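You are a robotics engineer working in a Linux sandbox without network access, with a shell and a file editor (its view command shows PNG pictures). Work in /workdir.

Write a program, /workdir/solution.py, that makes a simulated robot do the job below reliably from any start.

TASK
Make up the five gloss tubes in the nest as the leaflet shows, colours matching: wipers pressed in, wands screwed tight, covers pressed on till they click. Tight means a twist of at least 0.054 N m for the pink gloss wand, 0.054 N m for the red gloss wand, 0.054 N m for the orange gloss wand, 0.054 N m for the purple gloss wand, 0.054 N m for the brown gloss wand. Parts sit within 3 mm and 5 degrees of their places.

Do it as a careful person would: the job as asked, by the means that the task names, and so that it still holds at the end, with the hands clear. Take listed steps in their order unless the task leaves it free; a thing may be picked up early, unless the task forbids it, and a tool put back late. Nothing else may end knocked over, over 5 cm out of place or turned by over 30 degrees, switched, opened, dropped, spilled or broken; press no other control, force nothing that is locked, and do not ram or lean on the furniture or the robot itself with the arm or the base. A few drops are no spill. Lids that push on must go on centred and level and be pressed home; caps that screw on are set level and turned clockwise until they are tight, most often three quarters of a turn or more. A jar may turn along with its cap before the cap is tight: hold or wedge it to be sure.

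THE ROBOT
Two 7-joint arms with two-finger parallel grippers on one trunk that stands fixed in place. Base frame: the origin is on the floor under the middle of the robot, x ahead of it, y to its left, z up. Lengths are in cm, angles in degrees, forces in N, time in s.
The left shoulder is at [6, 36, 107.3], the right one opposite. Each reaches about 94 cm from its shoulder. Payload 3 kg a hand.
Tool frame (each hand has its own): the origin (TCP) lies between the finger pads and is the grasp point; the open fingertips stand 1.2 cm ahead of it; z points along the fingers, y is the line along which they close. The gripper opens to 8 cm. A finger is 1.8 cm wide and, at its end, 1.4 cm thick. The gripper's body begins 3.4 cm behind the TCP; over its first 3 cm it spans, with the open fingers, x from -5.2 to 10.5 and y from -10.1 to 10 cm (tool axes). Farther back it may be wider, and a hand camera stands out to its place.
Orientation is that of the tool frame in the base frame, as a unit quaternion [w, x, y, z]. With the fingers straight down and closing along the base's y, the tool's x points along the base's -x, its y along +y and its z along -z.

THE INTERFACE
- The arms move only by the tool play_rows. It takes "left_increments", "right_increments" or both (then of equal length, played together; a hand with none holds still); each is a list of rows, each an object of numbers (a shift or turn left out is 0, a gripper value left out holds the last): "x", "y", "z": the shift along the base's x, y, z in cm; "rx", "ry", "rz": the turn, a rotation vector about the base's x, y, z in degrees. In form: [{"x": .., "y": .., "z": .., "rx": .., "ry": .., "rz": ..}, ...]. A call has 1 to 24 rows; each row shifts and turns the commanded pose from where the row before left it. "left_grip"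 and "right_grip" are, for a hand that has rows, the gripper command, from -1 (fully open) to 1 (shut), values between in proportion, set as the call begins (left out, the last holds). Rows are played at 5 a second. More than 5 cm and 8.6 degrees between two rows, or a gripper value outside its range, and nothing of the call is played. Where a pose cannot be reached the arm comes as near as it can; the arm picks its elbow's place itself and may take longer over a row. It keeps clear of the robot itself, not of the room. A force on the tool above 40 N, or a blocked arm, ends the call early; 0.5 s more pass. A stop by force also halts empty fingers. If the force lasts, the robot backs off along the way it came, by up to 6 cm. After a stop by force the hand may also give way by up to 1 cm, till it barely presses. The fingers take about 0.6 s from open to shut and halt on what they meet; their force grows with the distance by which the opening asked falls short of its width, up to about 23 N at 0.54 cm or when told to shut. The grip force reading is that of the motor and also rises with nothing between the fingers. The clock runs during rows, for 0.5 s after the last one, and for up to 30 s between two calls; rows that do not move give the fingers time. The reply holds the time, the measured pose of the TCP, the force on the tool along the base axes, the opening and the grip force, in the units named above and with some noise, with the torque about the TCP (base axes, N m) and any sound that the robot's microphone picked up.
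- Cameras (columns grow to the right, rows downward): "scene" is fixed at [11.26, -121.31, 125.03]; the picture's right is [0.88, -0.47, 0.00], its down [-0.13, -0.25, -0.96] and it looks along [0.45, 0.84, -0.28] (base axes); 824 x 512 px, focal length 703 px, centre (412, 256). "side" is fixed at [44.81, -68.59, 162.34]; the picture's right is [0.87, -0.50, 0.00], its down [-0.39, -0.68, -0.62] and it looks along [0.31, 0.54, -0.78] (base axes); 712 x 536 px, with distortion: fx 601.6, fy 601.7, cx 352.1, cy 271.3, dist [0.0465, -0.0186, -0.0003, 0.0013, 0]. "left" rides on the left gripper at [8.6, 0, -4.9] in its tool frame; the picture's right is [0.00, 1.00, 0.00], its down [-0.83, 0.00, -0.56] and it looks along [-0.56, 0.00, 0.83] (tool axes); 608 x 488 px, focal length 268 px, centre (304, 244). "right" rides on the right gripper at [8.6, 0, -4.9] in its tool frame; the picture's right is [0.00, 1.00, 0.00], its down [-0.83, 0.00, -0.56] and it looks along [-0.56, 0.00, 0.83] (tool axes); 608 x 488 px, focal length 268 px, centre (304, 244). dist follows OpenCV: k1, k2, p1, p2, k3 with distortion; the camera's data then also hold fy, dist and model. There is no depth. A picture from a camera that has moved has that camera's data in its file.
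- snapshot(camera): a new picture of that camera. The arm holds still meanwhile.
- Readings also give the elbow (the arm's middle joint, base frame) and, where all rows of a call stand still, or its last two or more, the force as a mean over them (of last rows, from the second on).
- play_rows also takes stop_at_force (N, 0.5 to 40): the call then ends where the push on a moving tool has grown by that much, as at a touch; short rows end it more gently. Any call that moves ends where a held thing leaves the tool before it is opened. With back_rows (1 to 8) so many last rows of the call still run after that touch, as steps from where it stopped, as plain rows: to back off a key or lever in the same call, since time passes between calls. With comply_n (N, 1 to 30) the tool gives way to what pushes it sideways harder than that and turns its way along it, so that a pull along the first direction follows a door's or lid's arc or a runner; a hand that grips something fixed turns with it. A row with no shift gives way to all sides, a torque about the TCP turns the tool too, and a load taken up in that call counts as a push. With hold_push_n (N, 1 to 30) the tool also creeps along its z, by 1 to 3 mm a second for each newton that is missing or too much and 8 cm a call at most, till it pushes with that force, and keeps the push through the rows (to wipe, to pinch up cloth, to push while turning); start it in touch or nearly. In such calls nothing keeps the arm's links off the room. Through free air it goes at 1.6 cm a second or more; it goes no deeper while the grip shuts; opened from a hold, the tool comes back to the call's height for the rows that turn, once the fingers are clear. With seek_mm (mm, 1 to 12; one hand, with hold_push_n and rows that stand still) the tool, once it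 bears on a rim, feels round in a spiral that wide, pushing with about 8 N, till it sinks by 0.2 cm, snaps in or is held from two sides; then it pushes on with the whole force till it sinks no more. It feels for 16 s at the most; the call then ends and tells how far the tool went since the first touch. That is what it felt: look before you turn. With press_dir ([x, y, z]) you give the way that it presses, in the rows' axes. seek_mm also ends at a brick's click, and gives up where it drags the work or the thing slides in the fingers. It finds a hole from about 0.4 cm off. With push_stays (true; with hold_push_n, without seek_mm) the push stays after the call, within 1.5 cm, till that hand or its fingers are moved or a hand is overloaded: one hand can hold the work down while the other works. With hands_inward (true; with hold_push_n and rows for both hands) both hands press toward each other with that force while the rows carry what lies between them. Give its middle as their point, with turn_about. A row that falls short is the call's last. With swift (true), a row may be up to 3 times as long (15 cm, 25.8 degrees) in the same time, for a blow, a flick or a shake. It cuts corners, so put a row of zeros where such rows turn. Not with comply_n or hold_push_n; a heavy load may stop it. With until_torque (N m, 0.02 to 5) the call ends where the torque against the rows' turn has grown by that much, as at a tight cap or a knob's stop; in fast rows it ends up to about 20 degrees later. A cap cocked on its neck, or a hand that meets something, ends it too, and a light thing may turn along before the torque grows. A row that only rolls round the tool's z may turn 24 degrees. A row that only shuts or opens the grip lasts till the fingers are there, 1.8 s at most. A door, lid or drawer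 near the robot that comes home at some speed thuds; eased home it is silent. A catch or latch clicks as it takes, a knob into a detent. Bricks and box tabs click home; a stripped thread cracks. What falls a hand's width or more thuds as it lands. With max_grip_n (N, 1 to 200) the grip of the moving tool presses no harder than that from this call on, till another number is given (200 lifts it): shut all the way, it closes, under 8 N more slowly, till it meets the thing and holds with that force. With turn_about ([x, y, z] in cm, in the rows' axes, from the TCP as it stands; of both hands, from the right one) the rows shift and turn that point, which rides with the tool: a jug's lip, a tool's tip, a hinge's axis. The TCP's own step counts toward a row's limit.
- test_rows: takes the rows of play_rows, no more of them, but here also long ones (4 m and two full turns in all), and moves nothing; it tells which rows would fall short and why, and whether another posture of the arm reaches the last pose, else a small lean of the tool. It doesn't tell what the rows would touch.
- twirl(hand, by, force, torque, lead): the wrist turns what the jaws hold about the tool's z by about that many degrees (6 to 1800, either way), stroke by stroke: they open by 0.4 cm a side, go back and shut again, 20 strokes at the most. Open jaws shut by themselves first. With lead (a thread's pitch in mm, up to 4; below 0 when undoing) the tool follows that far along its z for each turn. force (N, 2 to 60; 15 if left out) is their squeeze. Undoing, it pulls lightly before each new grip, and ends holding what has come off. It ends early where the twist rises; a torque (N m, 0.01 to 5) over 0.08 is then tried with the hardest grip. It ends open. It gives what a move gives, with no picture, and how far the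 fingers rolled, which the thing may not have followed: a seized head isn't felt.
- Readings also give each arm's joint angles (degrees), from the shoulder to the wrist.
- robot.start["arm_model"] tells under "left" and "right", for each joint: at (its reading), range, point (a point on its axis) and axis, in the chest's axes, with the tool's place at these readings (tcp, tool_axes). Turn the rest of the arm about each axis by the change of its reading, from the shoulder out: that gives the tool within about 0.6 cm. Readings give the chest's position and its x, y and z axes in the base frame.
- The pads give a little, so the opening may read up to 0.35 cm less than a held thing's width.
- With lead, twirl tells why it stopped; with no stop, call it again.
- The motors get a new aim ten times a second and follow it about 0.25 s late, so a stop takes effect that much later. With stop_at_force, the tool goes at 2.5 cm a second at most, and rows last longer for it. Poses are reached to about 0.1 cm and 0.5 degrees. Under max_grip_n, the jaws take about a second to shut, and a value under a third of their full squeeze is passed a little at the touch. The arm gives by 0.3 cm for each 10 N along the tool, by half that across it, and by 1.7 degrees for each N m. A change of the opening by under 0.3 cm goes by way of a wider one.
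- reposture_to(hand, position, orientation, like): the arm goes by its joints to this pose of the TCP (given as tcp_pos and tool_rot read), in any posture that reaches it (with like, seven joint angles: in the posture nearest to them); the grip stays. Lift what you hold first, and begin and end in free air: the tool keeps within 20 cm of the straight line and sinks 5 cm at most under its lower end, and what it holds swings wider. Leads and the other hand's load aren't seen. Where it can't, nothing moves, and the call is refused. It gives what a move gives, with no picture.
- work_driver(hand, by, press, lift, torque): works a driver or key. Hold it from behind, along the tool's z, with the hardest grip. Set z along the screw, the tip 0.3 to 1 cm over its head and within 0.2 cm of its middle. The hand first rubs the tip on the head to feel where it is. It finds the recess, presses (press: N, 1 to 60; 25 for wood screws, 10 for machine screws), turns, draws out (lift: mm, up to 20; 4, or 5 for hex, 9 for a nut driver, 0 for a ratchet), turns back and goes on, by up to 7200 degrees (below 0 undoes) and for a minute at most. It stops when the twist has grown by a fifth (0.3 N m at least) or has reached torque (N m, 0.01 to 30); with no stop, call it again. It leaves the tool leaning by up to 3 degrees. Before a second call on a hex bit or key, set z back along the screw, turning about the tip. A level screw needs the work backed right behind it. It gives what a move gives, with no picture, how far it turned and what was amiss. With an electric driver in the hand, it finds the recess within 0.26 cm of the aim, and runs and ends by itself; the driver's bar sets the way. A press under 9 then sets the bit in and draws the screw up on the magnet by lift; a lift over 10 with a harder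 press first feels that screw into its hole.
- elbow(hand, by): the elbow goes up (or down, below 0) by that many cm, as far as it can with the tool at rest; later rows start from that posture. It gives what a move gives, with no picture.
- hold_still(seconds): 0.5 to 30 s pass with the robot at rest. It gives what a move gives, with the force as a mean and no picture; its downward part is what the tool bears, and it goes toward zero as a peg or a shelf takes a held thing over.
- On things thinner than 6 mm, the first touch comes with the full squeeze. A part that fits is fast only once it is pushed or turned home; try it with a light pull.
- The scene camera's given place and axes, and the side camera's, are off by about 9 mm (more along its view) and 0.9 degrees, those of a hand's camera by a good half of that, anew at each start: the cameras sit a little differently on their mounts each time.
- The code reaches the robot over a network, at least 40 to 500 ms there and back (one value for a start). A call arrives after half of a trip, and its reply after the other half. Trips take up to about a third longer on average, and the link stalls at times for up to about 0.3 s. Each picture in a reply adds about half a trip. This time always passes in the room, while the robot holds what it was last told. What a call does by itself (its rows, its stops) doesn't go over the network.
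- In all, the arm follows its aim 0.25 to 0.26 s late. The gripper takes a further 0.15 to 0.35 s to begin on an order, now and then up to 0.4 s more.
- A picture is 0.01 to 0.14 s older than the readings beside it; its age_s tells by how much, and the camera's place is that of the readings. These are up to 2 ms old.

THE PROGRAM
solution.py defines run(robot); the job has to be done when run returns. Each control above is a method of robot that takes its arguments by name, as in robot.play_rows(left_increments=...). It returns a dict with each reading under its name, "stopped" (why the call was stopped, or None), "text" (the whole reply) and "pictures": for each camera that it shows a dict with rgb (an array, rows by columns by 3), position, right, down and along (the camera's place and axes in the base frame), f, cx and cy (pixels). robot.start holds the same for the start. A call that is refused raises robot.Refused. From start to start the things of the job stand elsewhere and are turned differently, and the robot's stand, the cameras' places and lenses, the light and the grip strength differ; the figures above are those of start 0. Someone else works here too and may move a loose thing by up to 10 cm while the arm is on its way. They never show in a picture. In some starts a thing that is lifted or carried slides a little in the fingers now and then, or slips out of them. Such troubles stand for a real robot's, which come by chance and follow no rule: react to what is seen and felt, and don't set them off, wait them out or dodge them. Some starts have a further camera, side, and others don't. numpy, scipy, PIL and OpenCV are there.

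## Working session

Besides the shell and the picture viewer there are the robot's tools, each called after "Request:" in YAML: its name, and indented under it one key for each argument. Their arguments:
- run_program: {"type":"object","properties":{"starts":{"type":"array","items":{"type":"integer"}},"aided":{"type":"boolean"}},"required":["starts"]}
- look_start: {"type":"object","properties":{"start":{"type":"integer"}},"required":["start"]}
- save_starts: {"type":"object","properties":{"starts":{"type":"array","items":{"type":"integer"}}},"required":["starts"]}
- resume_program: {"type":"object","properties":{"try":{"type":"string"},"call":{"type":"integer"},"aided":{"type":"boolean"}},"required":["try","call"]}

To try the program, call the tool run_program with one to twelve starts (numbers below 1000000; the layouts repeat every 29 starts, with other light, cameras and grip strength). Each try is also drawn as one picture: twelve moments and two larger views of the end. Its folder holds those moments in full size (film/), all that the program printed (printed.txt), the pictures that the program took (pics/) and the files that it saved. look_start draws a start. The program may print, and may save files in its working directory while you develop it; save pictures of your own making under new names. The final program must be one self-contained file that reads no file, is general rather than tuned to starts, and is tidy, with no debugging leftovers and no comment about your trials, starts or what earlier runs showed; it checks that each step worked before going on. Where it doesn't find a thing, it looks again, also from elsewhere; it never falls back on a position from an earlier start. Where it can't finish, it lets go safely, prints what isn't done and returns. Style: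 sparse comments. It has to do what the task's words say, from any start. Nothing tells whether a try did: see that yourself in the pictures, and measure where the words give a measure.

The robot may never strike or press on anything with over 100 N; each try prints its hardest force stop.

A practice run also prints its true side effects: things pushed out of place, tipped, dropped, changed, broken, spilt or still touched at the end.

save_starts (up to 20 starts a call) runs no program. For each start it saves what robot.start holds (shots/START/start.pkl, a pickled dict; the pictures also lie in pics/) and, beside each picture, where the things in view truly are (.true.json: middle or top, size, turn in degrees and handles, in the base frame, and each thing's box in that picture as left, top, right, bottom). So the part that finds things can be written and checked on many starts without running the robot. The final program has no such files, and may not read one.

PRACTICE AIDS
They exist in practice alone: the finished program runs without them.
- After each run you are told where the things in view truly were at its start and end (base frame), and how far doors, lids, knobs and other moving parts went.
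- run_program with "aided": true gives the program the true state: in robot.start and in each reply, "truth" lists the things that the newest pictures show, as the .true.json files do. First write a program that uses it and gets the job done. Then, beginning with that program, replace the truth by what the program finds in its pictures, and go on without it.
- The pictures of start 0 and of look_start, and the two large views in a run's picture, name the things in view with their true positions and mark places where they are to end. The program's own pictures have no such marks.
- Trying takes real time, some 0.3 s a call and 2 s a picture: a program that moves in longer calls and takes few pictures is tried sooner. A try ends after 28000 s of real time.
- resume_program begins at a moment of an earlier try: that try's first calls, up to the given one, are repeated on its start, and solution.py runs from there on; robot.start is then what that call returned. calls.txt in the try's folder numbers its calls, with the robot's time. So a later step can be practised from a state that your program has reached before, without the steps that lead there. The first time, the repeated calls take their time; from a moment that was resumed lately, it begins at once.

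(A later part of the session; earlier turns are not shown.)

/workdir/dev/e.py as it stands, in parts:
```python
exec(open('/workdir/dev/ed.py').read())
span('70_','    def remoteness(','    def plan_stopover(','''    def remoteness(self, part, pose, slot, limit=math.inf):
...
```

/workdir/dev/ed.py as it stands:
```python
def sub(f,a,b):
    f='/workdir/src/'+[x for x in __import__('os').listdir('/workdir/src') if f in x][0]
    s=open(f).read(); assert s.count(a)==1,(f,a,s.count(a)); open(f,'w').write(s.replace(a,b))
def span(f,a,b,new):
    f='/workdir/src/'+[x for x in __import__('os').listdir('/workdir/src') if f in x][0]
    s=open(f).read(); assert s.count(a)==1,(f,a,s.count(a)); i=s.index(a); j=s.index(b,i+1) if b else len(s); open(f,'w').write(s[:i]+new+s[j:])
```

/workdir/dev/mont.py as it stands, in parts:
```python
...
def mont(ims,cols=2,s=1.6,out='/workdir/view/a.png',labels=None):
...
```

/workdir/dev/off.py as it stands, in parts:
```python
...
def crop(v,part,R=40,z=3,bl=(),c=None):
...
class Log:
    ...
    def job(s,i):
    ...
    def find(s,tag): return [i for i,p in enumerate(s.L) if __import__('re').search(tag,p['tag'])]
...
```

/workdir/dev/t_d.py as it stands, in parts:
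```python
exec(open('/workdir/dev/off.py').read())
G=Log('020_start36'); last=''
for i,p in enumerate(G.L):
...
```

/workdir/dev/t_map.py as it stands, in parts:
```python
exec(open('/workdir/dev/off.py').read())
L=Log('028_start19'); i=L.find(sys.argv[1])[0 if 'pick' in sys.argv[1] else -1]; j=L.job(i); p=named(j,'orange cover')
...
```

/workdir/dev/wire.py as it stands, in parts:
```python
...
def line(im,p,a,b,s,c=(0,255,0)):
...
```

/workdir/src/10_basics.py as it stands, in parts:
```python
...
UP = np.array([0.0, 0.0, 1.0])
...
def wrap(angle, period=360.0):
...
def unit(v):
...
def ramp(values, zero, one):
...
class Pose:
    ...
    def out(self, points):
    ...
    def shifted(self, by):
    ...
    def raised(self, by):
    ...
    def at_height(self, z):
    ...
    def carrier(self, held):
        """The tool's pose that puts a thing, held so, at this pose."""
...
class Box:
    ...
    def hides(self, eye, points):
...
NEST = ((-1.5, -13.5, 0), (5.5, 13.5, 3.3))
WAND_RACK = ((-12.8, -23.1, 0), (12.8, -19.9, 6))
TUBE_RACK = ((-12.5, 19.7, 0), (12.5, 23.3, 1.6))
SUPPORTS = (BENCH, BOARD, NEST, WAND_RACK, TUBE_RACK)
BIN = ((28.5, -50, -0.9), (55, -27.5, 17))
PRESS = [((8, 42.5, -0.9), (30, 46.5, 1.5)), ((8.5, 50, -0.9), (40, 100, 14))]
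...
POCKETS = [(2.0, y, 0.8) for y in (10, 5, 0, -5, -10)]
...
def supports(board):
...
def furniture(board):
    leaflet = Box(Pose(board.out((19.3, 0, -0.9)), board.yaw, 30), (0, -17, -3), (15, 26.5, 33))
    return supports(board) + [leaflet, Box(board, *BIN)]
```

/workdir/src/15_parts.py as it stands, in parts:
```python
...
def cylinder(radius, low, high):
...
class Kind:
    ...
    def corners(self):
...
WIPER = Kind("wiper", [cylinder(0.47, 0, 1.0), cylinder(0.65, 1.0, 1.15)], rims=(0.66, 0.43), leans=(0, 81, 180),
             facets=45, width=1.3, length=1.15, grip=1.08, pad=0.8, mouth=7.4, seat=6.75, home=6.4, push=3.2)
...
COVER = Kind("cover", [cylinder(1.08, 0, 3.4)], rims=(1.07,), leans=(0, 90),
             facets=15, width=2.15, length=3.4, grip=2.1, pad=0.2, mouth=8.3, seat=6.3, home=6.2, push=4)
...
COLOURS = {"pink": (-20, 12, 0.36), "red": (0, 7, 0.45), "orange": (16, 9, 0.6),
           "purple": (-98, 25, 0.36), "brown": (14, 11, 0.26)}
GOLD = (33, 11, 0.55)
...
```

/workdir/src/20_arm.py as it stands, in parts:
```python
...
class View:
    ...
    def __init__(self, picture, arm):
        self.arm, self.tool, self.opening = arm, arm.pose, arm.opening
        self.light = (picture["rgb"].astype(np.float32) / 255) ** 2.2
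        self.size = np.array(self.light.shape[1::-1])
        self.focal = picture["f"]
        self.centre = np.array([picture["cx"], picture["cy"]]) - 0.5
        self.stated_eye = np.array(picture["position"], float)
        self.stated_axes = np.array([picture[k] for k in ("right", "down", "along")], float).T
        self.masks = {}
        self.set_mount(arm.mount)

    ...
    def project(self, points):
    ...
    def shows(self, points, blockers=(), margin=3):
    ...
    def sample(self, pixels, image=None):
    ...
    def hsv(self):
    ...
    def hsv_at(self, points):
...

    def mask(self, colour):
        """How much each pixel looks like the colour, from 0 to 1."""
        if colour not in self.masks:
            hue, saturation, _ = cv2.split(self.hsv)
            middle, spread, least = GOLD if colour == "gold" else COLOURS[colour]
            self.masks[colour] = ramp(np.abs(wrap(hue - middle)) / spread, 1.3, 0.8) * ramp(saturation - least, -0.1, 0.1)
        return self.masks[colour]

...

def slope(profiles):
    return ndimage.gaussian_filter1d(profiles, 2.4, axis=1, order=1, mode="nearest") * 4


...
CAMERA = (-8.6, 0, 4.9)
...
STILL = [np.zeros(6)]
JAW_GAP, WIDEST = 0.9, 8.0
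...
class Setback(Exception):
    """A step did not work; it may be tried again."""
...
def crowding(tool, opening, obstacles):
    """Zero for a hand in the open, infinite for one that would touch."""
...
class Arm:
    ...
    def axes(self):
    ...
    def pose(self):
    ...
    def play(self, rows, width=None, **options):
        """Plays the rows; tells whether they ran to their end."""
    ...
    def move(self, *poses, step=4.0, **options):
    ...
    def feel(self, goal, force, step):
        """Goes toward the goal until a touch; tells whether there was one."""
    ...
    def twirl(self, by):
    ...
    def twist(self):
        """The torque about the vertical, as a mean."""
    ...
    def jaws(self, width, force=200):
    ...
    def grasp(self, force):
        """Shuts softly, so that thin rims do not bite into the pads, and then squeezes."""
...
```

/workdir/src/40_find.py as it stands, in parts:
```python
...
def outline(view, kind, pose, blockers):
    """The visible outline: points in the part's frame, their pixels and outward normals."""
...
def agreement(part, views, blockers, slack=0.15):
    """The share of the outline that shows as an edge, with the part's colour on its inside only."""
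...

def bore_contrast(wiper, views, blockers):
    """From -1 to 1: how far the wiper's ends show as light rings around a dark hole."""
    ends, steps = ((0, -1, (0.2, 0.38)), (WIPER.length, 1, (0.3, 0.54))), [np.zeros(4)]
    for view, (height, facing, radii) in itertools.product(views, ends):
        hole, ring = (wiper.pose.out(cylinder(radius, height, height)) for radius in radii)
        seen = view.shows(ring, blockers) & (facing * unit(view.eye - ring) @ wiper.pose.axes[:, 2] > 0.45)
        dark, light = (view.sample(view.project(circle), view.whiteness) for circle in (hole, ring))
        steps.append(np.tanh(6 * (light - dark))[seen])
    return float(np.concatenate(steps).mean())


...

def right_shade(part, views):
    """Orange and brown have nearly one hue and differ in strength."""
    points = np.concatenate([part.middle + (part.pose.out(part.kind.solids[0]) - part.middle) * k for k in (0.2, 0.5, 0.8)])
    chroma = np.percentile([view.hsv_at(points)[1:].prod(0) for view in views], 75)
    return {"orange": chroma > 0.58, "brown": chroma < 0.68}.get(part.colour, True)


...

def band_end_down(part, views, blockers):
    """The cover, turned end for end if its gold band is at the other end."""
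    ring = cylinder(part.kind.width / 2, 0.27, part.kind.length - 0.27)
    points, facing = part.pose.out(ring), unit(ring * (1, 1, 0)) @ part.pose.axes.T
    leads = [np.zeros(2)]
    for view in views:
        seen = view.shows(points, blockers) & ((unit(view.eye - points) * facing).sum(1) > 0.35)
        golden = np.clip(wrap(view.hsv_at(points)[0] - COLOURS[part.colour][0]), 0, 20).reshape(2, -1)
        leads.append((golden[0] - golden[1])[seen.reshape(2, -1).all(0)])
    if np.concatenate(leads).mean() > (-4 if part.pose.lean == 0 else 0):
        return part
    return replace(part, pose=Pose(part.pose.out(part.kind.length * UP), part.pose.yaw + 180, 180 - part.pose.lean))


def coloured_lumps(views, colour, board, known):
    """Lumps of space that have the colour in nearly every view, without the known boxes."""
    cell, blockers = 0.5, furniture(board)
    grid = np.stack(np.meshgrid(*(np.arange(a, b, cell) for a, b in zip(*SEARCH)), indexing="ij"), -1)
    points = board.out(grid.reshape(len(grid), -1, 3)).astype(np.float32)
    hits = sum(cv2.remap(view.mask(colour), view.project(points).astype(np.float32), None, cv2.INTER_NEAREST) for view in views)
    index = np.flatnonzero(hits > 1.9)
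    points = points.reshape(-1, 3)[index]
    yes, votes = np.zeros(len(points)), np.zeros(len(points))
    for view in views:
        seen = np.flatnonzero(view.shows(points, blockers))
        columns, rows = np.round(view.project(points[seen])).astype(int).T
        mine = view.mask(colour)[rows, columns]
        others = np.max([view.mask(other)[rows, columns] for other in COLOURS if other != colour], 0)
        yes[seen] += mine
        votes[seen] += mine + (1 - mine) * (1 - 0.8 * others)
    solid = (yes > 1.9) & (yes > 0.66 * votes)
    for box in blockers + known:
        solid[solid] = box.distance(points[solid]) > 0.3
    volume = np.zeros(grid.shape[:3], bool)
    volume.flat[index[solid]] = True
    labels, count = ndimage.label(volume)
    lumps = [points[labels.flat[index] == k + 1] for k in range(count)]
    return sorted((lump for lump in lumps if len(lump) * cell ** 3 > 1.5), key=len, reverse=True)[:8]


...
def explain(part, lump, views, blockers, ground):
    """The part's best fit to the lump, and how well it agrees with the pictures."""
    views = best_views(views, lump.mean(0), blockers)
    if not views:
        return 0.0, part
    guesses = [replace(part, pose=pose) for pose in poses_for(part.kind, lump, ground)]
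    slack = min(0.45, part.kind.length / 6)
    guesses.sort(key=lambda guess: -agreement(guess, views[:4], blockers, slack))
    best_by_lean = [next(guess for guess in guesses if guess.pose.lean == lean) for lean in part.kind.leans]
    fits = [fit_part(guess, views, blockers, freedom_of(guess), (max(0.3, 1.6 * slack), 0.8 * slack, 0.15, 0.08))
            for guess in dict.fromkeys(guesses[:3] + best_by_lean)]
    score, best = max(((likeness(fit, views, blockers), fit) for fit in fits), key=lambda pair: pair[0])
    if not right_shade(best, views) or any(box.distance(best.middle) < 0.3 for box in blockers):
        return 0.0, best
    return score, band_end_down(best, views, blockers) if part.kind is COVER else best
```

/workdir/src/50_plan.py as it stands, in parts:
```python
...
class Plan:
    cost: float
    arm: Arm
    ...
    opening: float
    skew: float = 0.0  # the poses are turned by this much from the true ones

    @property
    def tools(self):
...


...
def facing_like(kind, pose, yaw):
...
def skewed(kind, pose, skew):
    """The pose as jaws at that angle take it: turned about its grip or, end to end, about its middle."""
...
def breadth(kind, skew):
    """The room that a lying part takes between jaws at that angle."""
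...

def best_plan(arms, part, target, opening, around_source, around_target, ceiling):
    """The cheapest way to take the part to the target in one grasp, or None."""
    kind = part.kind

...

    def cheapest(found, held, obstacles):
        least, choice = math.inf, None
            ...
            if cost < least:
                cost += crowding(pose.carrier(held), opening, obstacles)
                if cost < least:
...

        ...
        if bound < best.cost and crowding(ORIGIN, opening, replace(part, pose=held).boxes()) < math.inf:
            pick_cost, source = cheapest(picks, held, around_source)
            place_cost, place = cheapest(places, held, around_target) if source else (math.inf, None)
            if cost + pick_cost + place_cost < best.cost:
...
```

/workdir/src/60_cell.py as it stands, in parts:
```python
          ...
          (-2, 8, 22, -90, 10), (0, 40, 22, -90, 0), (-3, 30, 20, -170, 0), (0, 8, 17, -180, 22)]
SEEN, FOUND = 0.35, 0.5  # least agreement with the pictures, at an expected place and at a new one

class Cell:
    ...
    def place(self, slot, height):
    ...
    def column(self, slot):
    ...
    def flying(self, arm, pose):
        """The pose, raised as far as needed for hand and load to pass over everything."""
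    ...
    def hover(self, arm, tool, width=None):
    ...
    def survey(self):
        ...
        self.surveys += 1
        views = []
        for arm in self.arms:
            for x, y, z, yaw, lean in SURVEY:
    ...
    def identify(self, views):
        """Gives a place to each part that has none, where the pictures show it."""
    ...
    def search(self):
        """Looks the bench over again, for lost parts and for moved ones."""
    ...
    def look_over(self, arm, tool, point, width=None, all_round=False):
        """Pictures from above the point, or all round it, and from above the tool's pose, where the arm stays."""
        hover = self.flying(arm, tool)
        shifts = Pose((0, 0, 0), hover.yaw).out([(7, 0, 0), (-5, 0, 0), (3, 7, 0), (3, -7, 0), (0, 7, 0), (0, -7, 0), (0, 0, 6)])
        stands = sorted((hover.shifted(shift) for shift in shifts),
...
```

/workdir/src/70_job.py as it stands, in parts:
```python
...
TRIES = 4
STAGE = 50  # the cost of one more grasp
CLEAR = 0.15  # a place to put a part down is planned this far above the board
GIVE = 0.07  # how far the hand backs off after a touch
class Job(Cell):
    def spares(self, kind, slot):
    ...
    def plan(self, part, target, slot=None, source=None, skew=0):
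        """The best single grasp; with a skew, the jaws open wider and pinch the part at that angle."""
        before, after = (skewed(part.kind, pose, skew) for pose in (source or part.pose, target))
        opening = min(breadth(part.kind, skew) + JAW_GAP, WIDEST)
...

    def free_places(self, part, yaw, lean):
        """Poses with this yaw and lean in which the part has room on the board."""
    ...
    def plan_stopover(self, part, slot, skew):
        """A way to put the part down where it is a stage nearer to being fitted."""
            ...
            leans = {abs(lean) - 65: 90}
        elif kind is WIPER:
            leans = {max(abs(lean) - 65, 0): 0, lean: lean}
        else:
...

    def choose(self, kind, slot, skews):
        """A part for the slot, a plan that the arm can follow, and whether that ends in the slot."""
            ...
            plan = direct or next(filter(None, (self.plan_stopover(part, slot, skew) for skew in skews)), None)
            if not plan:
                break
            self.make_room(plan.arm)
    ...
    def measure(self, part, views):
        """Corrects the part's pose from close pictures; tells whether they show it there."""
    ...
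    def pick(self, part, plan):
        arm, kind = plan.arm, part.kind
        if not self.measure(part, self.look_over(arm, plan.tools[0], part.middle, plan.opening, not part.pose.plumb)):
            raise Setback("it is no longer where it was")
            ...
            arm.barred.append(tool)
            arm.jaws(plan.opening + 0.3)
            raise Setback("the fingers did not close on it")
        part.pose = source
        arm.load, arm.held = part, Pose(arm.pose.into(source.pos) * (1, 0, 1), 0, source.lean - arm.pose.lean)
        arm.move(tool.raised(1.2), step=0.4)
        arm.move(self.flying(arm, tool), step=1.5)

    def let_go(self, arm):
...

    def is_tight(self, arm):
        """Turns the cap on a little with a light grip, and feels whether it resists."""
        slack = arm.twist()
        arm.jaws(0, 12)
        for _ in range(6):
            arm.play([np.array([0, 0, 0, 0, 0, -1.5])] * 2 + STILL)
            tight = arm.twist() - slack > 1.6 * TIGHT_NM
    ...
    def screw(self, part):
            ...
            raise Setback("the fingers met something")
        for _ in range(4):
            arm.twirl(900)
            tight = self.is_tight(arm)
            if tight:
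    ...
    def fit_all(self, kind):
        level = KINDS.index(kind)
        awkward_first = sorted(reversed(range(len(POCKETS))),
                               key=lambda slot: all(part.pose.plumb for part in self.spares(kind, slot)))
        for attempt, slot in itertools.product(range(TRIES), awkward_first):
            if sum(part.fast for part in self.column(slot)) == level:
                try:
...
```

```bash
cd /workdir && cat > /tmp/e3.py <<'EOF'
exec(open('/workdir/dev/ed.py').read())
span('40_', "def bore_contrast(", "def right_shade(", '''def hollowness(part, views, blockers, top, radii):
    """Samples from -1 to 1 of how far one end of the part shows as a light ring around a dark hole."""
    height, facing = top * part.kind.length, part.pose.axes[:, 2] * (1 if top else -1)
    steps = [np.zeros(2)]
    for view in views:
        hole, ring = (part.pose.out(cylinder(radius, height, height)) for radius in radii)
        seen = view.shows(ring, blockers) & (unit(view.eye - ring) @ facing > 0.45)
        image = view.silhouette(part) if part.kind is WIPER else np.log(view.hsv[..., 2])
        dark, light = (view.sample(view.project(circle), image) for circle in (hole, ring))
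        steps.append(np.tanh(2 * (light - dark))[seen])
    return np.concatenate(steps)


def likeness(part, views, blockers):
    """The agreement of a loose part, with what else speaks for its way up."""
    extra = 0.04 * (part.pose.lean == 0)
    if part.kind is WIPER:
        extra = 0.4 * np.r_[hollowness(part, views, blockers, False, (0.2, 0.38)),
                            hollowness(part, views, blockers, True, (0.3, 0.54))].mean()
    return agreement(part, views, blockers) + extra


''')
span('40_', "def band_end_down(", "def coloured_lumps(", '''def right_way_round(cover, views, blockers):
    """The cover, turned end for end if its gold band and its opening show at the other end."""
    ring = cylinder(COVER.width / 2, 0.27, COVER.length - 0.27)
    points, facing = cover.pose.out(ring), unit(ring * (1, 1, 0)) @ cover.pose.axes.T
    leads = [np.zeros(2)]
    for view in views:
        seen = view.shows(points, blockers) & ((unit(view.eye - points) * facing).sum(1) > 0.35)
        golden = ramp(wrap(view.hsv_at(points)[0] - COLOURS[cover.colour][0]), 0, 20).reshape(2, -1)
        leads.append((golden[0] - golden[1])[seen.reshape(2, -1).all(0)])
    bottom, top = (hollowness(cover, views, blockers, end, (0.4, 0.96)).mean() for end in (False, True))
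    if 2 * np.concatenate(leads).mean() + bottom - top > (-0.45 if cover.pose.lean == 0 else 0):
        return cover
    return replace(cover, pose=Pose(cover.pose.out(COVER.length * UP), cover.pose.yaw + 180, 180 - cover.pose.lean))


''')
sub('40_', "band_end_down(best", "right_way_round(best")
sub('40_', '''        columns, rows = np.round(view.project(points[seen])).astype(int).T
        mine = view.mask(colour)[rows, columns]
        others = np.max([view.mask(other)[rows, columns] for other in COLOURS if other != colour], 0)
''', '''        hsv = view.hsv_at(points[seen])
        mine, others = tint(hsv, COLOURS[colour]), np.max([tint(hsv, COLOURS[name]) for name in COLOURS if name != colour], 0)
''')
sub('40_', "    hits = sum(cv2.remap(view.mask(colour), view.project(points).astype(np.float32), None, cv2.INTER_NEAREST) for view in views)\n",
 "    hits = sum(cv2.remap(view.mask(COLOURS[colour]), view.project(points).astype(np.float32), None, cv2.INTER_NEAREST)\n               for view in views)\n")
span('20_', "    def mask(self, colour):", "def slope(", '''    def mask(self, shade):
        return tint(cv2.split(self.hsv), shade)

    def silhouette(self, part):
        """An image that falls by 1 or more across the part's outline."""
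        if str(part) not in self.latest:
            if part.kind is WIPER:
                image = 3 * np.log(self.hsv[..., 2] * (1 - self.hsv[..., 1]) + 0.05)
            else:
                image = self.mask(COLOURS[part.colour])
            if part.kind is COVER:
                image = cv2.morphologyEx(np.maximum(image, self.mask(GOLD)), cv2.MORPH_CLOSE, np.ones((3, 3)))
            self.latest = {str(part): image}
        return self.latest[str(part)]


def tint(hsv, shade):
    """How much the colours look like the shade, from 0 to 1."""
    middle, spread, least = shade
    return ramp(np.abs(wrap(hsv[0] - middle)) / spread, 1.3, 0.8) * ramp(hsv[1] - least, -0.1, 0.1)


''')
sub('20_', "self.masks = {}", "self.latest = {}")
span('70_', "    def choose(self, kind, slot, skews):", "            if not plan:\n                break", '''    def easiest(self, kind, slot):
        """The cost, the part and the plan, if there is one, of filling the slot with one grasp."""
        plans = [(self.plan(part, self.place(slot, kind.seat), slot), part) for part in self.spares(kind, slot)]
        return min(((plan.cost if plan else math.inf, part, plan) for plan, part in plans),
                   key=lambda choice: choice[0], default=(0, None, None))

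    def choose(self, kind, slot, skews):
        """A part for the slot, a plan that the arm can follow, and whether that ends in the slot."""
        for _ in range(12):
            _, part, direct = self.easiest(kind, slot)
            if not part:
                raise Setback("it was not found")
            plan = direct or next(filter(None, (self.plan_stopover(part, slot, skew) for skew in skews)), None)
''')
span('70_', "        awkward_first = ", "            if sum(part.fast", '''        awkward_first = sorted(reversed(range(len(POCKETS))), key=lambda slot: -max(self.easiest(kind, slot)[0], EASY))
        for attempt, slot in itertools.product(range(TRIES), awkward_first):
''')
sub('70_', "STAGE = 50  # the cost of one more grasp\n", "EASY, STAGE = 3, 50  # the cost of a grasp in the open, and of one more grasp\n")
EOF
python /tmp/e3.py; W=200 python dev/tr.py 028_start42 'screw red' | grep -v still | cut -c1-230 | head -70; W=200 python dev/tr.py 028_start42 'insert red wand' | tail -9;  grep -E '^= brown tube' runs/028_start19/trace.txt
```

```text
>screw red wand 
 #699 t1335.8 l 5 [0.32499999999999996] [52.65 -0.93 88.01] -90.2 -0.0 F[-0.9,0.1,1.0] T-0.01 o2.73 
 #700 t1337.8 l 6 [5] [52.52 -1.01 86.09] -90.2 -0.0 F[-0.7,-1.0,1.0] T-0.01 o2.73 
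 #701 t1339.5 l 5 [5] [52.48 -1.01 85.08] -90.2 -0.0 F[1.0,0.0,-0.9] T0.05 o2.73 
!MOVED #702 red wand [52.5,-1.0,81.8] 0 -> [52.5,-1.0,81.2] 0
 #702 t1397.3 l twirl 0 [900,15,0.08,2.8] [52.46 -1.02 84.59] -94.0 -0.2 F[-0.1,-0.2,0.0] T0.01 o2.9 fingers rolled: 715.0 strokes: 7 stopped: the twist at the wrist rose to the torque asked for 
 #706 t1404.1 l 6 [12,1.0] [52.46 -1.02 84.59] -94.0 -0.2 F[0.4,0.1,0.1] T0.02 o1.8 
 #707 t1405.4 l 3 [] [52.48 -1.02 84.59] -97.0 -0.2 F[-0.7,-0.3,0.0] T-0.02 o1.8 
 #711 t1410.4 l 3 [] [52.49 -1.02 84.59] -100.0 -0.2 F[0.2,-0.3,0.8] T0.05 o1.8 
 #715 t1415.3 l 3 [] [52.48 -1.05 84.59] -103.1 -0.2 F[-1.0,0.1,0.6] T0.09 o1.81 
 #719 t1420.4 l 3 [] [52.49 -1.03 84.59] -105.8 -0.2 F[-0.2,-1.0,-0.4] T0.04 o1.82 
 #723 t1425.4 l 3 [] [52.49 -1.03 84.59] -109.0 -0.3 F[1.1,-0.3,-0.9] T0.04 o1.82 
 #727 t1430.4 l 3 [] [52.48 -1.1 84.6] -111.9 -0.1 F[0.2,-0.5,0.0] T0.03 o1.78 
 #731 t1436.3 l 6 [200,0.32499999999999996] [52.48 -1.1 84.6] -111.9 -0.2 F[0.6,0.1,-0.6] T0.01 o2.71 
 #732 t1438.1 l 5 [] [52.51 -0.99 84.94] -90.3 -0.2 F[0.2,0.4,-0.1] T0.02 o2.71 
 #733 t1450.8 l twirl 0 [900,15,0.08,2.8] [52.53 -0.96 84.92] -98.6 -0.2 F[0.4,0.5,-0.3] T-0.01 o2.88 fingers rolled: 2.0 strokes: 2 stopped: the twist at the wrist rose to the torque asked for 
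 #737 t1457.4 l 6 [12,1.0] [52.53 -0.96 84.92] -98.6 -0.2 F[-1.2,0.5,-0.2] T-0.01 o1.81 
 #738 t1458.7 l 3 [] [52.53 -0.98 84.92] -101.4 -0.2 F[-0.3,-1.0,0.5] T0.06 o1.81 
 #742 t1463.7 l 3 [] [52.52 -0.92 84.92] -104.7 -0.2 F[0.1,0.0,0.0] T0.07 o1.82 
 #746 t1468.6 l 3 [] [52.52 -0.94 84.92] -107.2 -0.2 F[-0.1,-0.2,0.5] T0.03 o1.82 
 #750 t1473.8 l 3 [] [52.51 -0.96 84.92] -110.7 -0.1 F[-0.1,0.0,-0.9] T0.02 o1.82 
 #754 t1478.7 l 3 [] [52.52 -0.94 84.93] -113.4 -0.2 F[-0.4,0.6,0.6] T0.04 o1.78 
 #758 t1484.3 l 3 [] [52.53 -0.94 84.93] -116.5 -0.2 F[-0.2,-0.5,0.7] T0.02 o1.81 
 #762 t1490.3 l 6 [200,0.32499999999999996] [52.53 -0.94 84.93] -116.5 -0.2 F[0.3,0.7,-0.1] T-0.02 o2.67 
 #763 t1492.2 l 6 [] [52.58 -1.02 84.93] -90.5 0.2 F[0.1,0.9,-0.4] T0.0 o2.67 
 #764 t1504.5 l twirl 0 [900,15,0.08,2.8] [52.59 -1.01 84.92] -97.4 0.2 F[0.2,-0.8,0.0] T-0.01 o2.88 fingers rolled: 2.0 strokes: 2 stopped: the twist at the wrist rose to the torque asked for 
 #768 t1511.1 l 6 [12,1.0] [52.59 -1. 84.92] -97.4 0.2 F[-0.3,-0.6,0.0] T0.02 o1.8 
 #769 t1512.4 l 3 [] [52.57 -1.01 84.92] -100.2 0.3 F[0.5,-0.6,0.7] T0.03 o1.8 
 #773 t1517.4 l 3 [] [52.58 -1.01 84.92] -103.1 0.2 F[-1.3,0.2,-0.4] T0.05 o1.81 
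 #777 t1522.4 l 3 [] [52.54 -1.01 84.92] -106.3 0.4 F[0.4,0.7,-0.8] T0.04 o1.81 
 #781 t1527.4 l 3 [] [52.55 -1. 84.96] -109.3 0.4 F[-0.1,0.8,0.6] T0.03 o1.81 
 #785 t1532.3 l 3 [] [52.61 -1.11 84.98] -112.0 0.3 F[-1.6,0.4,0.7] T0.0 o1.8 
 #789 t1537.8 l 3 [] [52.55 -1.04 84.9] -115.0 0.3 F[0.1,-0.4,-0.4] T0.0 o1.77 
 #793 t1543.9 l 6 [200,0.32499999999999996] [52.57 -1.03 84.9] -115.2 0.2 F[-0.2,-0.4,-0.2] T-0.03 o2.67 
 #794 t1545.9 l 6 [] [52.55 -1.03 84.88] -90.4 -0.1 F[-0.2,-0.7,-0.7] T0.0 o2.67 
 #795 t1558.2 l twirl 0 [900,15,0.08,2.8] [52.58 -1.01 84.86] -97.4 0.2 F[0.1,0.7,0.7] T0.01 o2.88 fingers rolled: 2.0 strokes: 2 stopped: the twist at the wrist rose to the torque asked for 
 #799 t1564.8 l 6 [12,1.0] [52.58 -1.01 84.86] -97.4 0.2 F[0.1,-0.9,0.5] T-0.03 o1.79 
 #800 t1566.2 l 3 [] [52.57 -1.03 84.86] -100.1 0.1 F[-0.3,0.3,-0.2] T0.01 o1.79 
 #804 t1571.2 l 3 [] [52.54 -1.04 84.86] -103.1 -0.0 F[-0.8,0.3,0.1] T0.07 o1.8 
 #808 t1576.1 l 3 [] [52.59 -1.01 84.86] -105.9 -0.0 F[-1.1,-1.3,0.0] T0.03 o1.8 
 #812 t1581.1 l 3 [] [52.58 -1. 84.86] -109.1 -0.0 F[0.6,-0.1,-0.7] T0.01 o1.8 
 #816 t1586.0 l 3 [] [52.6 -0.97 84.88] -112.2 0.2 F[-2.9,-0.2,-0.1] T0.03 o1.8 
 #820 t1591.5 l 3 [] [52.58 -0.97 84.88] -115.1 0.1 F[-0.4,0.5,-0.1] T0.04 o1.79 
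 #824 t1597.2 l 6 [200,0.32499999999999996] [52.56 -0.97 84.88] -115.3 0.1 F[0.3,-0.2,0.4] T-0.02 o2.71 
 #825 t1599.2 l 6 [] [52.52 -1.04 84.93] -90.3 0.1 F[-0.5,-0.5,0.6] T-0.03 o2.71 
 #826 t1600.9 l 5 [] [52.48 -1.11 88.] -90.3 0.1 F[0.1,0.2,0.2] T0.05 o2.71 
=screw 0.0
!fasten red wand: it does not get tight
 #827 t1602.2 l 3 [] [52.5 -1.1 87.99] -90.3 -0.2 F[0.3,0.1,0.2] T0.05 o2.71 
 #828 t1603.5 r 3 [] [37.7 -50.01 110.09] 19.7 0.2 F[0.0,0.1,0.1] T-0.02 o0.01 
>screw red wand 
 #1023 t1979.1 r 6 [0.32499999999999996] [52.55 -0.98 87.95] 69.6 -0.2 F[-0.3,-0.1,0.6] T-0.03 o2.7 
 #1024 t1981.1 r 6 [5] [52.51 -0.99 86.18] 69.6 -0.2 F[0.5,-0.3,0.1] T0.03 o2.7 
 #1025 t1982.8 r 5 [5] [52.56 -1. 85.13] 69.6 -0.2 F[0.1,0.5,-0.2] T0.03 o2.7 
 #1026 t1995.6 r twirl 0 [900,15,0.08,2.8] [52.57 -0.98 85.11] 51.3 -0.2 F[0.3,0.8,0.0] T0.0 o2.86 fingers rolled: 12.0 strokes: 2 stopped: the twist at the wrist rose to the torque asked for 
 #1030 t2002.3 r 6 [12,1.0] [52.57 -0.98 85.11] 51.3 -0.1 F[-0.9,0.4,-0.3] T0.01 o1.79 
 #1031 t2003.6 r 3 [] [52.56 -0.98 85.11] 48.3 -0.1 F[-0.7,-1.4,-0.6] T0.07 o1.79 
 #1035 t2008.8 r 3 [] [52.57 -0.97 85.1] 45.3 -0.2 F[0.3,-0.1,2.8] T0.08 o1.81 
 #1039 t2013.9 r 3 [] [52.56 -0.97 85.08] 42.6 -0.2 F[1.0,0.0,0.3] T0.03 o1.81 
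 #1043 t2019.0 r 3 [] [52.57 -0.99 85.09] 39.3 -0.2 F[-0.1,0.1,-0.8] T0.04 o1.81 
 #1047 t2024.1 r 3 [] [52.56 -0.99 85.09] 36.3 -0.2 F[0.1,0.4,0.2] T0.05 o1.81 
 #1051 t2029.9 r 3 [] [52.55 -0.99 85.08] 33.2 -0.2 F[-0.8,0.0,0.1] T-0.02 o1.8 
 #1055 t2035.9 r 6 [200,0.32499999999999996] [52.55 -0.99 85.08] 33.2 -0.2 F[-1.2,-0.3,-0.1] T0.02 o2.71 
 #1056 t2038.0 r 7 [] [52.54 -0.97 84.91] 69.4 0.2 F[-0.3,-0.1,0.4] T0.01 o2.71 
 #1057 t2050.6 r twirl 0 [900,15,0.08,2.8] [52.53 -0.99 84.89] 56.2 0.3 F[-1.4,-1.0,0.4] T0.01 o2.88 fingers rolled: 2.0 strokes: 2 stopped: the twist at the wrist rose to the torque asked for 
 #1061 t2057.2 r 6 [12,1.0] [52.53 -0.99 84.89] 56.2 0.3 F[-0.1,0.6,-0.6] T0.03 o1.77 
 #1062 t2058.5 r 3 [] [52.53 -1. 84.89] 53.2 0.3 F[0.3,-0.4,0.1] T-0.04 o1.77 
 #1066 t2063.5 r 3 [] [52.53 -1. 84.89] 50.6 0.3 F[0.3,0.1,-0.2] T0.06 o1.78 
 #1070 t2068.5 r 3 [] [52.53 -0.95 84.89] 47.5 0.2 F[1.1,-1.6,0.2] T0.05 o1.77 
 #1074 t2073.4 r 3 [] [52.54 -0.97 84.89] 44.3 0.0 F[0.8,0.6,0.2] T0.02 o1.8 
 #689 t1314.5 l 6 [3] [52.62 -0.91 91.93] -90.2 -0.0 F[-0.1,-0.5,1.2] T0.0 o1.76 inhand [0.03 -0.02 -0.05] tilt 0
 #690 t1316.1 l 4 [3] [52.62 -0.89 91.45] -90.2 -0.0 F[-0.8,0.3,-0.4] T-0.01 o1.76 inhand [0.05 -0.02 0.03] tilt 0
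 #691 t1317.6 l 4 [] [52.58 -0.88 91.42] -89.7 0.1 F[0.1,0.0,-0.1] T0.01 o1.76 inhand [0.07 0.02 -0.04] tilt 0
 #692 t1319.1 l 4 [] [52.51 -0.9 91.42] -89.7 0.1 F[0.0,-0.7,-0.6] T-0.02 o1.76 inhand [0.04 -0.01 -0.04] tilt 0
 #693 t1322.5 l 13 [3] [52.52 -0.87 90.65] -89.7 0.1 F[-0.7,-0.1,0.0] T0.01 o1.76 inhand [0.07 -0.02 0.03] tilt 0
 #694 t1327.1 l 19 [3] [52.51 -0.82 85.37] -90.2 -0.0 F[0.1,-0.1,0.0] T0.02 o1.76 TOUCH19 inhand [0.02 -0.01 0.01] tilt 0
 #695 t1329.3 l 7 [5] [52.5 -0.85 84.89] -90.2 -0.0 F[-0.7,0.9,0.3] T-0.01 o1.76 TOUCH7 inhand [0.09 0. -0.01] tilt 0
 #696 t1332.0 l 6 [200,0.32499999999999996] [52.5 -0.85 84.89] -90.2 -0.0 F[0.8,-0.5,-0.1] T0.03 o2.73 
 #697 t1333.8 l 5 [] [52.51 -0.86 88.03] -90.2 -0.0 F[0.0,-0.7,0.2] T-0.02 o2.73 
= brown tube None
= brown tube [-12.23   2.88   0.14] -67 14
= brown tube [-11.62   1.39   0.  ] 24 0
```

```bash
cd /workdir && cat > dev/tw.py <<'EOF'
import sys,re,glob,numpy as np
for d in sorted(glob.glob(f'/workdir/runs/{sys.argv[1]}*')):
    out=[]
    for sec in re.split(r'\n(?=>)',open(d+'/trace.txt').read()):
        if sec.startswith('>screw'):
            s=''
            for tw in sec.split(' twirl ')[1:]:
                T=np.array(re.findall(r'still \[.*, (.*?)\]',tw),float).reshape(-1,3).mean(1)
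                s+=re.search(r'rolled: (-?\d+)',tw)[1]+('' if 'rose to the torque' in tw else '?')+':'+','.join(f'{100*x:.0f}' for x in T[1:]-T[0])+' '
            out.append(s)
    print(d[14:],' | '.join(out))
EOF
python dev/tw.py 028
```

```text
028_start11 705:-4,10  | 715:14  | 705:6,12  | 706:0,8,10  | 719:0,8,9 
028_start12 682:5,11  | 672:-2,9  | 715:-1,11  | 673:12  | 715:7,13 
028_start14 704:11  | 715:8,12  | 705:11  | 730:1,9  | 719:-0,9 
028_start16 672:13  | 715:0,8,4,7,5,5 3:0,9  | 672:7,8,9  | 714:5,13  | 730:8,9 
028_start17 672:0,8,7,9  | 672:3,10  | 682:2,7,6,6,6,4 2:1,9  | 672:3,12  | 714:8,11 
028_start19 673:15  | 673:8,12  | 715:3,13  | 673:13  | 715:6,11 
028_start27 673:4,9  | 715:11  | 705:15  | 721:3,8,3,10  | 729:7,9 
028_start42 694:4,5,5,6,5,2 2:5,4,4,1,2,-1 2:8,7,5,0,2,0 2:2,6,9  | 721:5,12  | 672:2,9  | 715:1,6,7,6,5,6 2:6,4,4,0,2,-0 2:1,5,3,2,1,1 2:-0,6,8,1,3,-2  | 724:2,3,8,7,6,6 18:-0,7,4,7,2,4 2:6,7,5,5,4,2 9:12  | 12:5,3,4,1,2,-1 2:0,7,7,6,5,4 2:5,9 
028_start5 709:-3,7,8,6,6,3 2:8,11  | 673:-1,13  | 683:11  | 672:14  | 673:15 
028_start54 673:9  | 673:14  | 673:18  | 672:10  | 715:7,4,5,4,3,-1 2:11 
028_start55 
028_start8 
```

```bash
cd /workdir && cat > /tmp/e4.py <<'EOF'
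exec(open('/workdir/dev/ed.py').read())
sub('70_','''    def is_tight(self, arm):
        """Turns the cap on a little with a light grip, and feels whether it resists."""
        slack = arm.twist()
        arm.jaws(0, 12)
        for _ in range(6):
            arm.play([np.array([0, 0, 0, 0, 0, -1.5])] * 2 + STILL)''','''    def is_tight(self, arm, grip):
        """Turns the cap on a little, and feels whether it resists."""
        slack = arm.twist()
        arm.jaws(0, grip)
        for _ in range(7):
            arm.play([np.array([0, 0, 0, 0, 0, -1.1])] * 2 + STILL)''')
sub('70_','''        for _ in range(4):
            arm.twirl(900)
            tight = self.is_tight(arm)''','''        for grip in (16, 19, 22, 25):
            arm.twirl(900)
            tight = self.is_tight(arm, grip)''')
EOF
python /tmp/e4.py; cat > /tmp/t4.py <<'EOF'
exec(open('/workdir/dev/off.py').read())
L=Log('020_start36'); idx=L.find('survey')[-16:]; j=L.job(idx[0]); c=j.board.out((-9.7,-22.3,2.5)); ims=[]
for i in idx:
    v=L.view(i)
    if v.shows(c[None])[0]:
        z=4;R=40;im=crop(v,None,R,z,c=c); u=np.clip(v.project(c),R,v.size-R).astype(int)
        for sh in (((-12.8,-23.1,5.6),(12.8,-19.9,6)),((-12.8,-23.1,0),(-12.0,-19.9,6))):
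            P=(v.project(Box(j.board,*sh).corners())-(u-R)+.5)*z-.5
            for a,b in itertools.combinations(range(8),2):
                if bin(a^b).count('1')==1: cv2.line(im,tuple(P[a].round().astype(int).tolist()),tuple(P[b].round().astype(int).tolist()),(0,255,0),1)
        ims.append(im)
mont(ims,4,1)
EOF
python /tmp/t4.py; grep -n 'MOVED.*orange cover' runs/020_start36/trace.txt
```

```text
1234:!MOVED #1380 orange cover [41.0, -31.0, 77.6] 0 -> [40.8, -38.3, 77.6] 180
```

View /workdir/view/a.png

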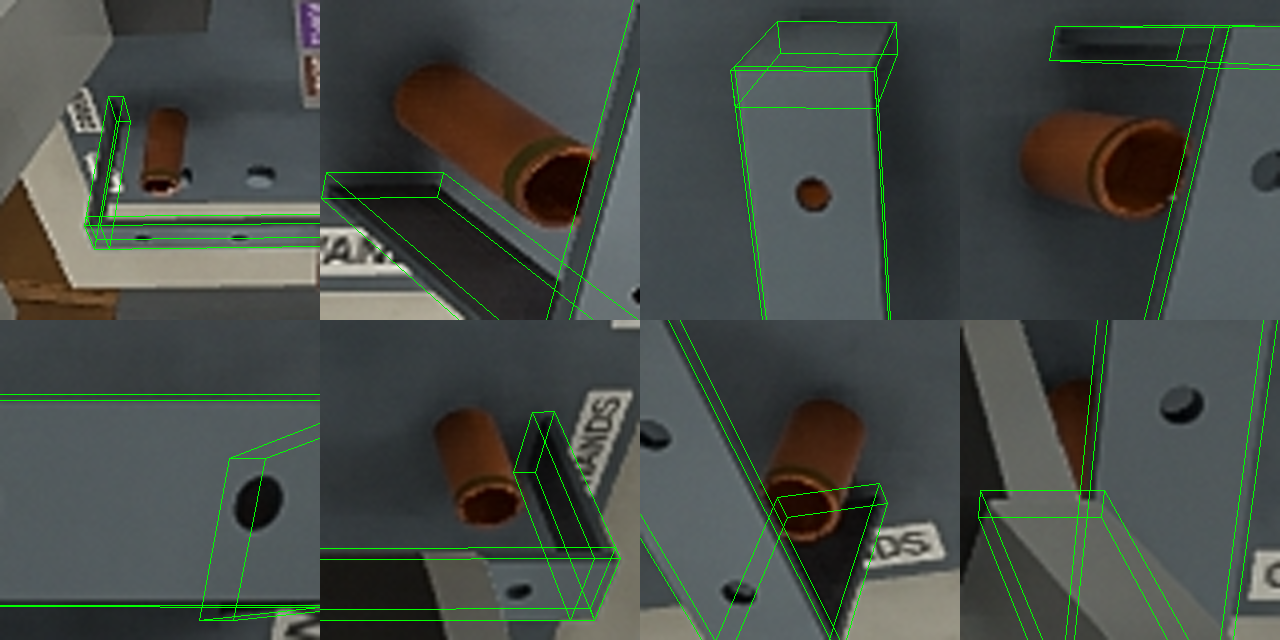

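```bash
cd /workdir && cp -r src /tmp/src_before_bridge && cat > /tmp/e5.py <<'EOF'
exec(open('/workdir/dev/ed.py').read())
sub('10_','''WAND_RACK = ((-12.8, -23.1, 0), (12.8, -19.9, 6))
''','''WAND_RACK = ((-12.8, -23.1, 0), (12.8, -19.9, 6))
RACK_TOP = ((-12.8, -23.1, 5.4), (12.8, -19.9, 6))
RACK_LEGS = [((x, -23.1, 0), (x + 0.6, -19.9, 6)) for x in (-12.8, 12.2)]
''')
sub('10_','NEST, WAND_RACK, TUBE_RACK)','NEST, RACK_TOP, TUBE_RACK)')
sub('10_','return supports(board) + [leaflet, Box(board, *BIN)]','return supports(board) + [leaflet] + [Box(board, *shape) for shape in RACK_LEGS + [BIN]]')
sub('50_','''def best_plan(arms, part, target, opening, around_source, around_target, ceiling):
    """The cheapest way to take the part to the target in one grasp, or None."""''','''def best_plan(arms, part, target, opening, at_source, at_target, ceiling):
    """The cheapest way to take the part to the target in one grasp, or None; at_... give a tool's crowding."""''')
sub('50_','def cheapest(found, held, obstacles):','def cheapest(found, held, crowded):')
sub('50_','cost += crowding(pose.carrier(held), opening, obstacles)','cost += crowded(pose.carrier(held))')
sub('50_','held, around_source)','held, at_source)')
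sub('50_','held, around_target)','held, at_target)')
sub('50_','''    skew: float = 0.0  # the poses are turned by this much from the true ones
''','''    skew: float = 0.0  # the poses are turned by this much from the true ones
    way: np.ndarray = None  # the level shift from the grasp to where the hand can rise
''')
sub('50_','def best_plan(','''def way_out(part, tool, opening, obstacles, shelter):
    """The cost and the level shift, square to the jaws, that take hand and part out from under the shelter."""
    corners = part.pose.out(part.kind.corners)
    on_top = part.middle[2] > shelter.pose.pos[2] + shelter.half[2]
    for heading in (0, 180):
        for distance in np.arange(0, 8, 0.7):
            shift = Pose((0, 0, 0), tool.yaw + heading).out((distance, 0, 0))
            cost = crowding(tool.shifted(shift), opening, obstacles) + 2 * distance
            if cost == math.inf:
                break
            part_free = on_top or shelter.distance(corners + shift).min() > 0.2
            if part_free and crowding(tool.shifted(shift), opening, [shelter]) < math.inf:
                return cost, shift
        if not distance:
            break
    return math.inf, None


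def best_plan(''')
span('70_','        before, after = (skewed','    def free_places','''        taken, target = replace(part, pose=skewed(part.kind, source or part.pose, skew)), skewed(part.kind, target, skew)
        opening = min(breadth(part.kind, skew) + JAW_GAP, WIDEST)
        leaving = functools.partial(way_out, replace(part, pose=source or part.pose), opening=opening,
                                    obstacles=self.obstacles(part), shelter=Box(self.board, *WAND_RACK))
        arriving = functools.partial(crowding, opening=opening, obstacles=self.obstacles(part, *self.column(slot)))
        plan = best_plan(self.arms, taken, target, opening, lambda tool: leaving(tool)[0], arriving, self.ceiling)
        return plan and replace(plan, skew=skew, way=leaving(plan.tools[0])[1])

''')
span('70_','        if not self.measure(part, self.look_over','        if kind is WIPER:\n            arm.settle','''        views = self.look_over(arm, plan.tools[0].shifted(plan.way), part.middle, plan.opening,
                               all_round=plan.way.any() or not part.pose.plumb)
        if not self.measure(part, views):
            raise Setback("it is no longer where it was")
        source, part.pose = facing_like(kind, skewed(kind, part.pose, plan.skew), plan.source.yaw), None
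        tool = source.carrier(plan.held)
        entry = tool.shifted(plan.way)
        arm.move(entry.at_height(arm.pose.pos[2]))
        stages = [(entry.raised(0.6), 0.5)] + [(entry.raised(0.1), 0.2)] * bool(plan.way.any()) + [(tool, 0.2)]
        if any(arm.feel(goal, 5, step) for goal, step in stages) and np.linalg.norm(arm.pose.pos - tool.pos) > 0.3:
            arm.barred.append(tool)
            arm.move(arm.pose.raised(0.1), entry.at_height(arm.pose.pos[2] + 0.1), step=0.4)
            raise Setback("the fingers met something")
''')
sub('70_','''            arm.jaws(plan.opening + 0.3)
''','''            arm.jaws(plan.opening + 0.3)
            arm.move(entry.raised(0.1), step=0.4)
''')
sub('70_','''        arm.move(tool.raised(1.2), step=0.4)
        arm.move(self.flying(arm, tool), step=1.5)
''','''        arm.move(tool.raised(0.2), entry.raised(0.2), entry.raised(1.2), step=0.4)
        arm.move(self.flying(arm, entry), step=1.5)
''')
span('60_','        shifts = Pose((0, 0, 0), hover.yaw)','        views = []\n        for stand','''        stands = [hover.shifted(shift) for shift in Pose((0, 0, 0), hover.yaw).out(PEEKS)]
        stands = [stand for stand in stands if not Box(self.board, *RACK_TOP).hides(stand.out(CAMERA), point)]
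        stands.sort(key=lambda stand: np.linalg.norm((stand.out(CAMERA) - point)[:2]))
''')
sub('60_','SEEN, FOUND =','PEEKS = [(7, 0, 0), (-5, 0, 0), (3, 7, 0), (3, -7, 0), (0, 7, 0), (0, -7, 0), (0, 0, 6), (14, 6, 0), (14, -6, 0), (-13, 0, 0)]\nSEEN, FOUND =')
EOF
python /tmp/e5.py; sed -n '/def pick/,/def let_go/p' src/70_job.py; cat > dev/t_id3.py <<'EOF'
exec(open('/workdir/dev/off.py').read())
import resource
for f in sorted(glob.glob('/workdir/runs/'+sys.argv[1]+'*/log.pkl')):
    run=f.split('/')[-2]; L=Log(run); first=L.find('pick')[0]; ref=L.job(first); j=L.job(0)
    idx=[i for i in range(first) if all(p[1] is None for p in L.L[i]['parts'])]
    t=time.process_time(); j.identify([L.view(i) for i in idx]); bad=[]
    for p,q in zip(j.parts,ref.parts):
        if not p.pose or not q.pose or np.linalg.norm(p.middle-q.middle)>.15 or abs(p.pose.lean-q.pose.lean)>5: bad.append((str(p),p.pose and (p.middle,round(p.pose.lean)),q.pose and (q.middle,round(q.pose.lean))))
    print(run,len(idx),round(time.process_time()-t),resource.getrusage(0).ru_maxrss//1024,bad)
EOF
(OMP_NUM_THREADS=1 python dev/t_id3.py 017 > /tmp/m1 2>&1 &  OMP_NUM_THREADS=1 python dev/t_id3.py 028 > /tmp/m2 2>&1; wait; cat /tmp/m1 /tmp/m2)
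```

```text
    def pick(self, part, plan):
        arm, kind = plan.arm, part.kind
        views = self.look_over(arm, plan.tools[0].shifted(plan.way), part.middle, plan.opening,
                               all_round=plan.way.any() or not part.pose.plumb)
        if not self.measure(part, views):
            raise Setback("it is no longer where it was")
        source, part.pose = facing_like(kind, skewed(kind, part.pose, plan.skew), plan.source.yaw), None
        tool = source.carrier(plan.held)
        entry = tool.shifted(plan.way)
        arm.move(entry.at_height(arm.pose.pos[2]))
        stages = [(entry.raised(0.6), 0.5)] + [(entry.raised(0.1), 0.2)] * bool(plan.way.any()) + [(tool, 0.2)]
        if any(arm.feel(goal, 5, step) for goal, step in stages) and np.linalg.norm(arm.pose.pos - tool.pos) > 0.3:
            arm.barred.append(tool)
            arm.move(arm.pose.raised(0.1), entry.at_height(arm.pose.pos[2] + 0.1), step=0.4)
            raise Setback("the fingers met something")
        if kind is WIPER:
            arm.settle(tool.at_height(max(tool.pos[2], arm.aim[2])), plan.held.pos)
        arm.grasp(10 if plan.skew else 200)
        if not kind.width - 0.5 < arm.opening < breadth(kind, plan.skew) + 0.15:
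            arm.barred.append(tool)
            arm.jaws(plan.opening + 0.3)
            arm.move(entry.raised(0.1), step=0.4)
            raise Setback("the fingers did not close on it")
        part.pose = source
        arm.load, arm.held = part, Pose(arm.pose.into(source.pos) * (1, 0, 1), 0, source.lean - arm.pose.lean)
        arm.move(tool.raised(0.2), entry.raised(0.2), entry.raised(1.2), step=0.4)
        arm.move(self.flying(arm, entry), step=1.5)

    def let_go(self, arm):
017_start58 18 51 380 []
017_start59 18 49 388 []
017_start63 18 46 388 []
017_start67 18 53 388 []
017_start69 18 47 388 []
017_start72 18 46 388 []
017_start76 20 41 413 []
017_start78 18 45 413 []
017_start80 18 40 413 []
017_start81 18 46 413 []
017_start82 18 47 413 []
017_start86 20 45 413 []
028_start11 18 48 383 []
028_start12 18 47 423 []
028_start14 18 49 423 []
028_start16 18 50 423 []
028_start17 18 45 423 []
028_start19 18 41 423 [('orange tube', None, (array([44.79,  5.04, 78.98]), 0)), ('brown tube', None, (array([43.59,  1.17, 79.  ]), 14))]
028_start27 18 43 423 []
028_start42 18 40 423 []
028_start5 18 42 423 [('brown tube', None, (array([40.72,  8.72, 78.95]), 0))]
028_start54 18 48 423 []
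```

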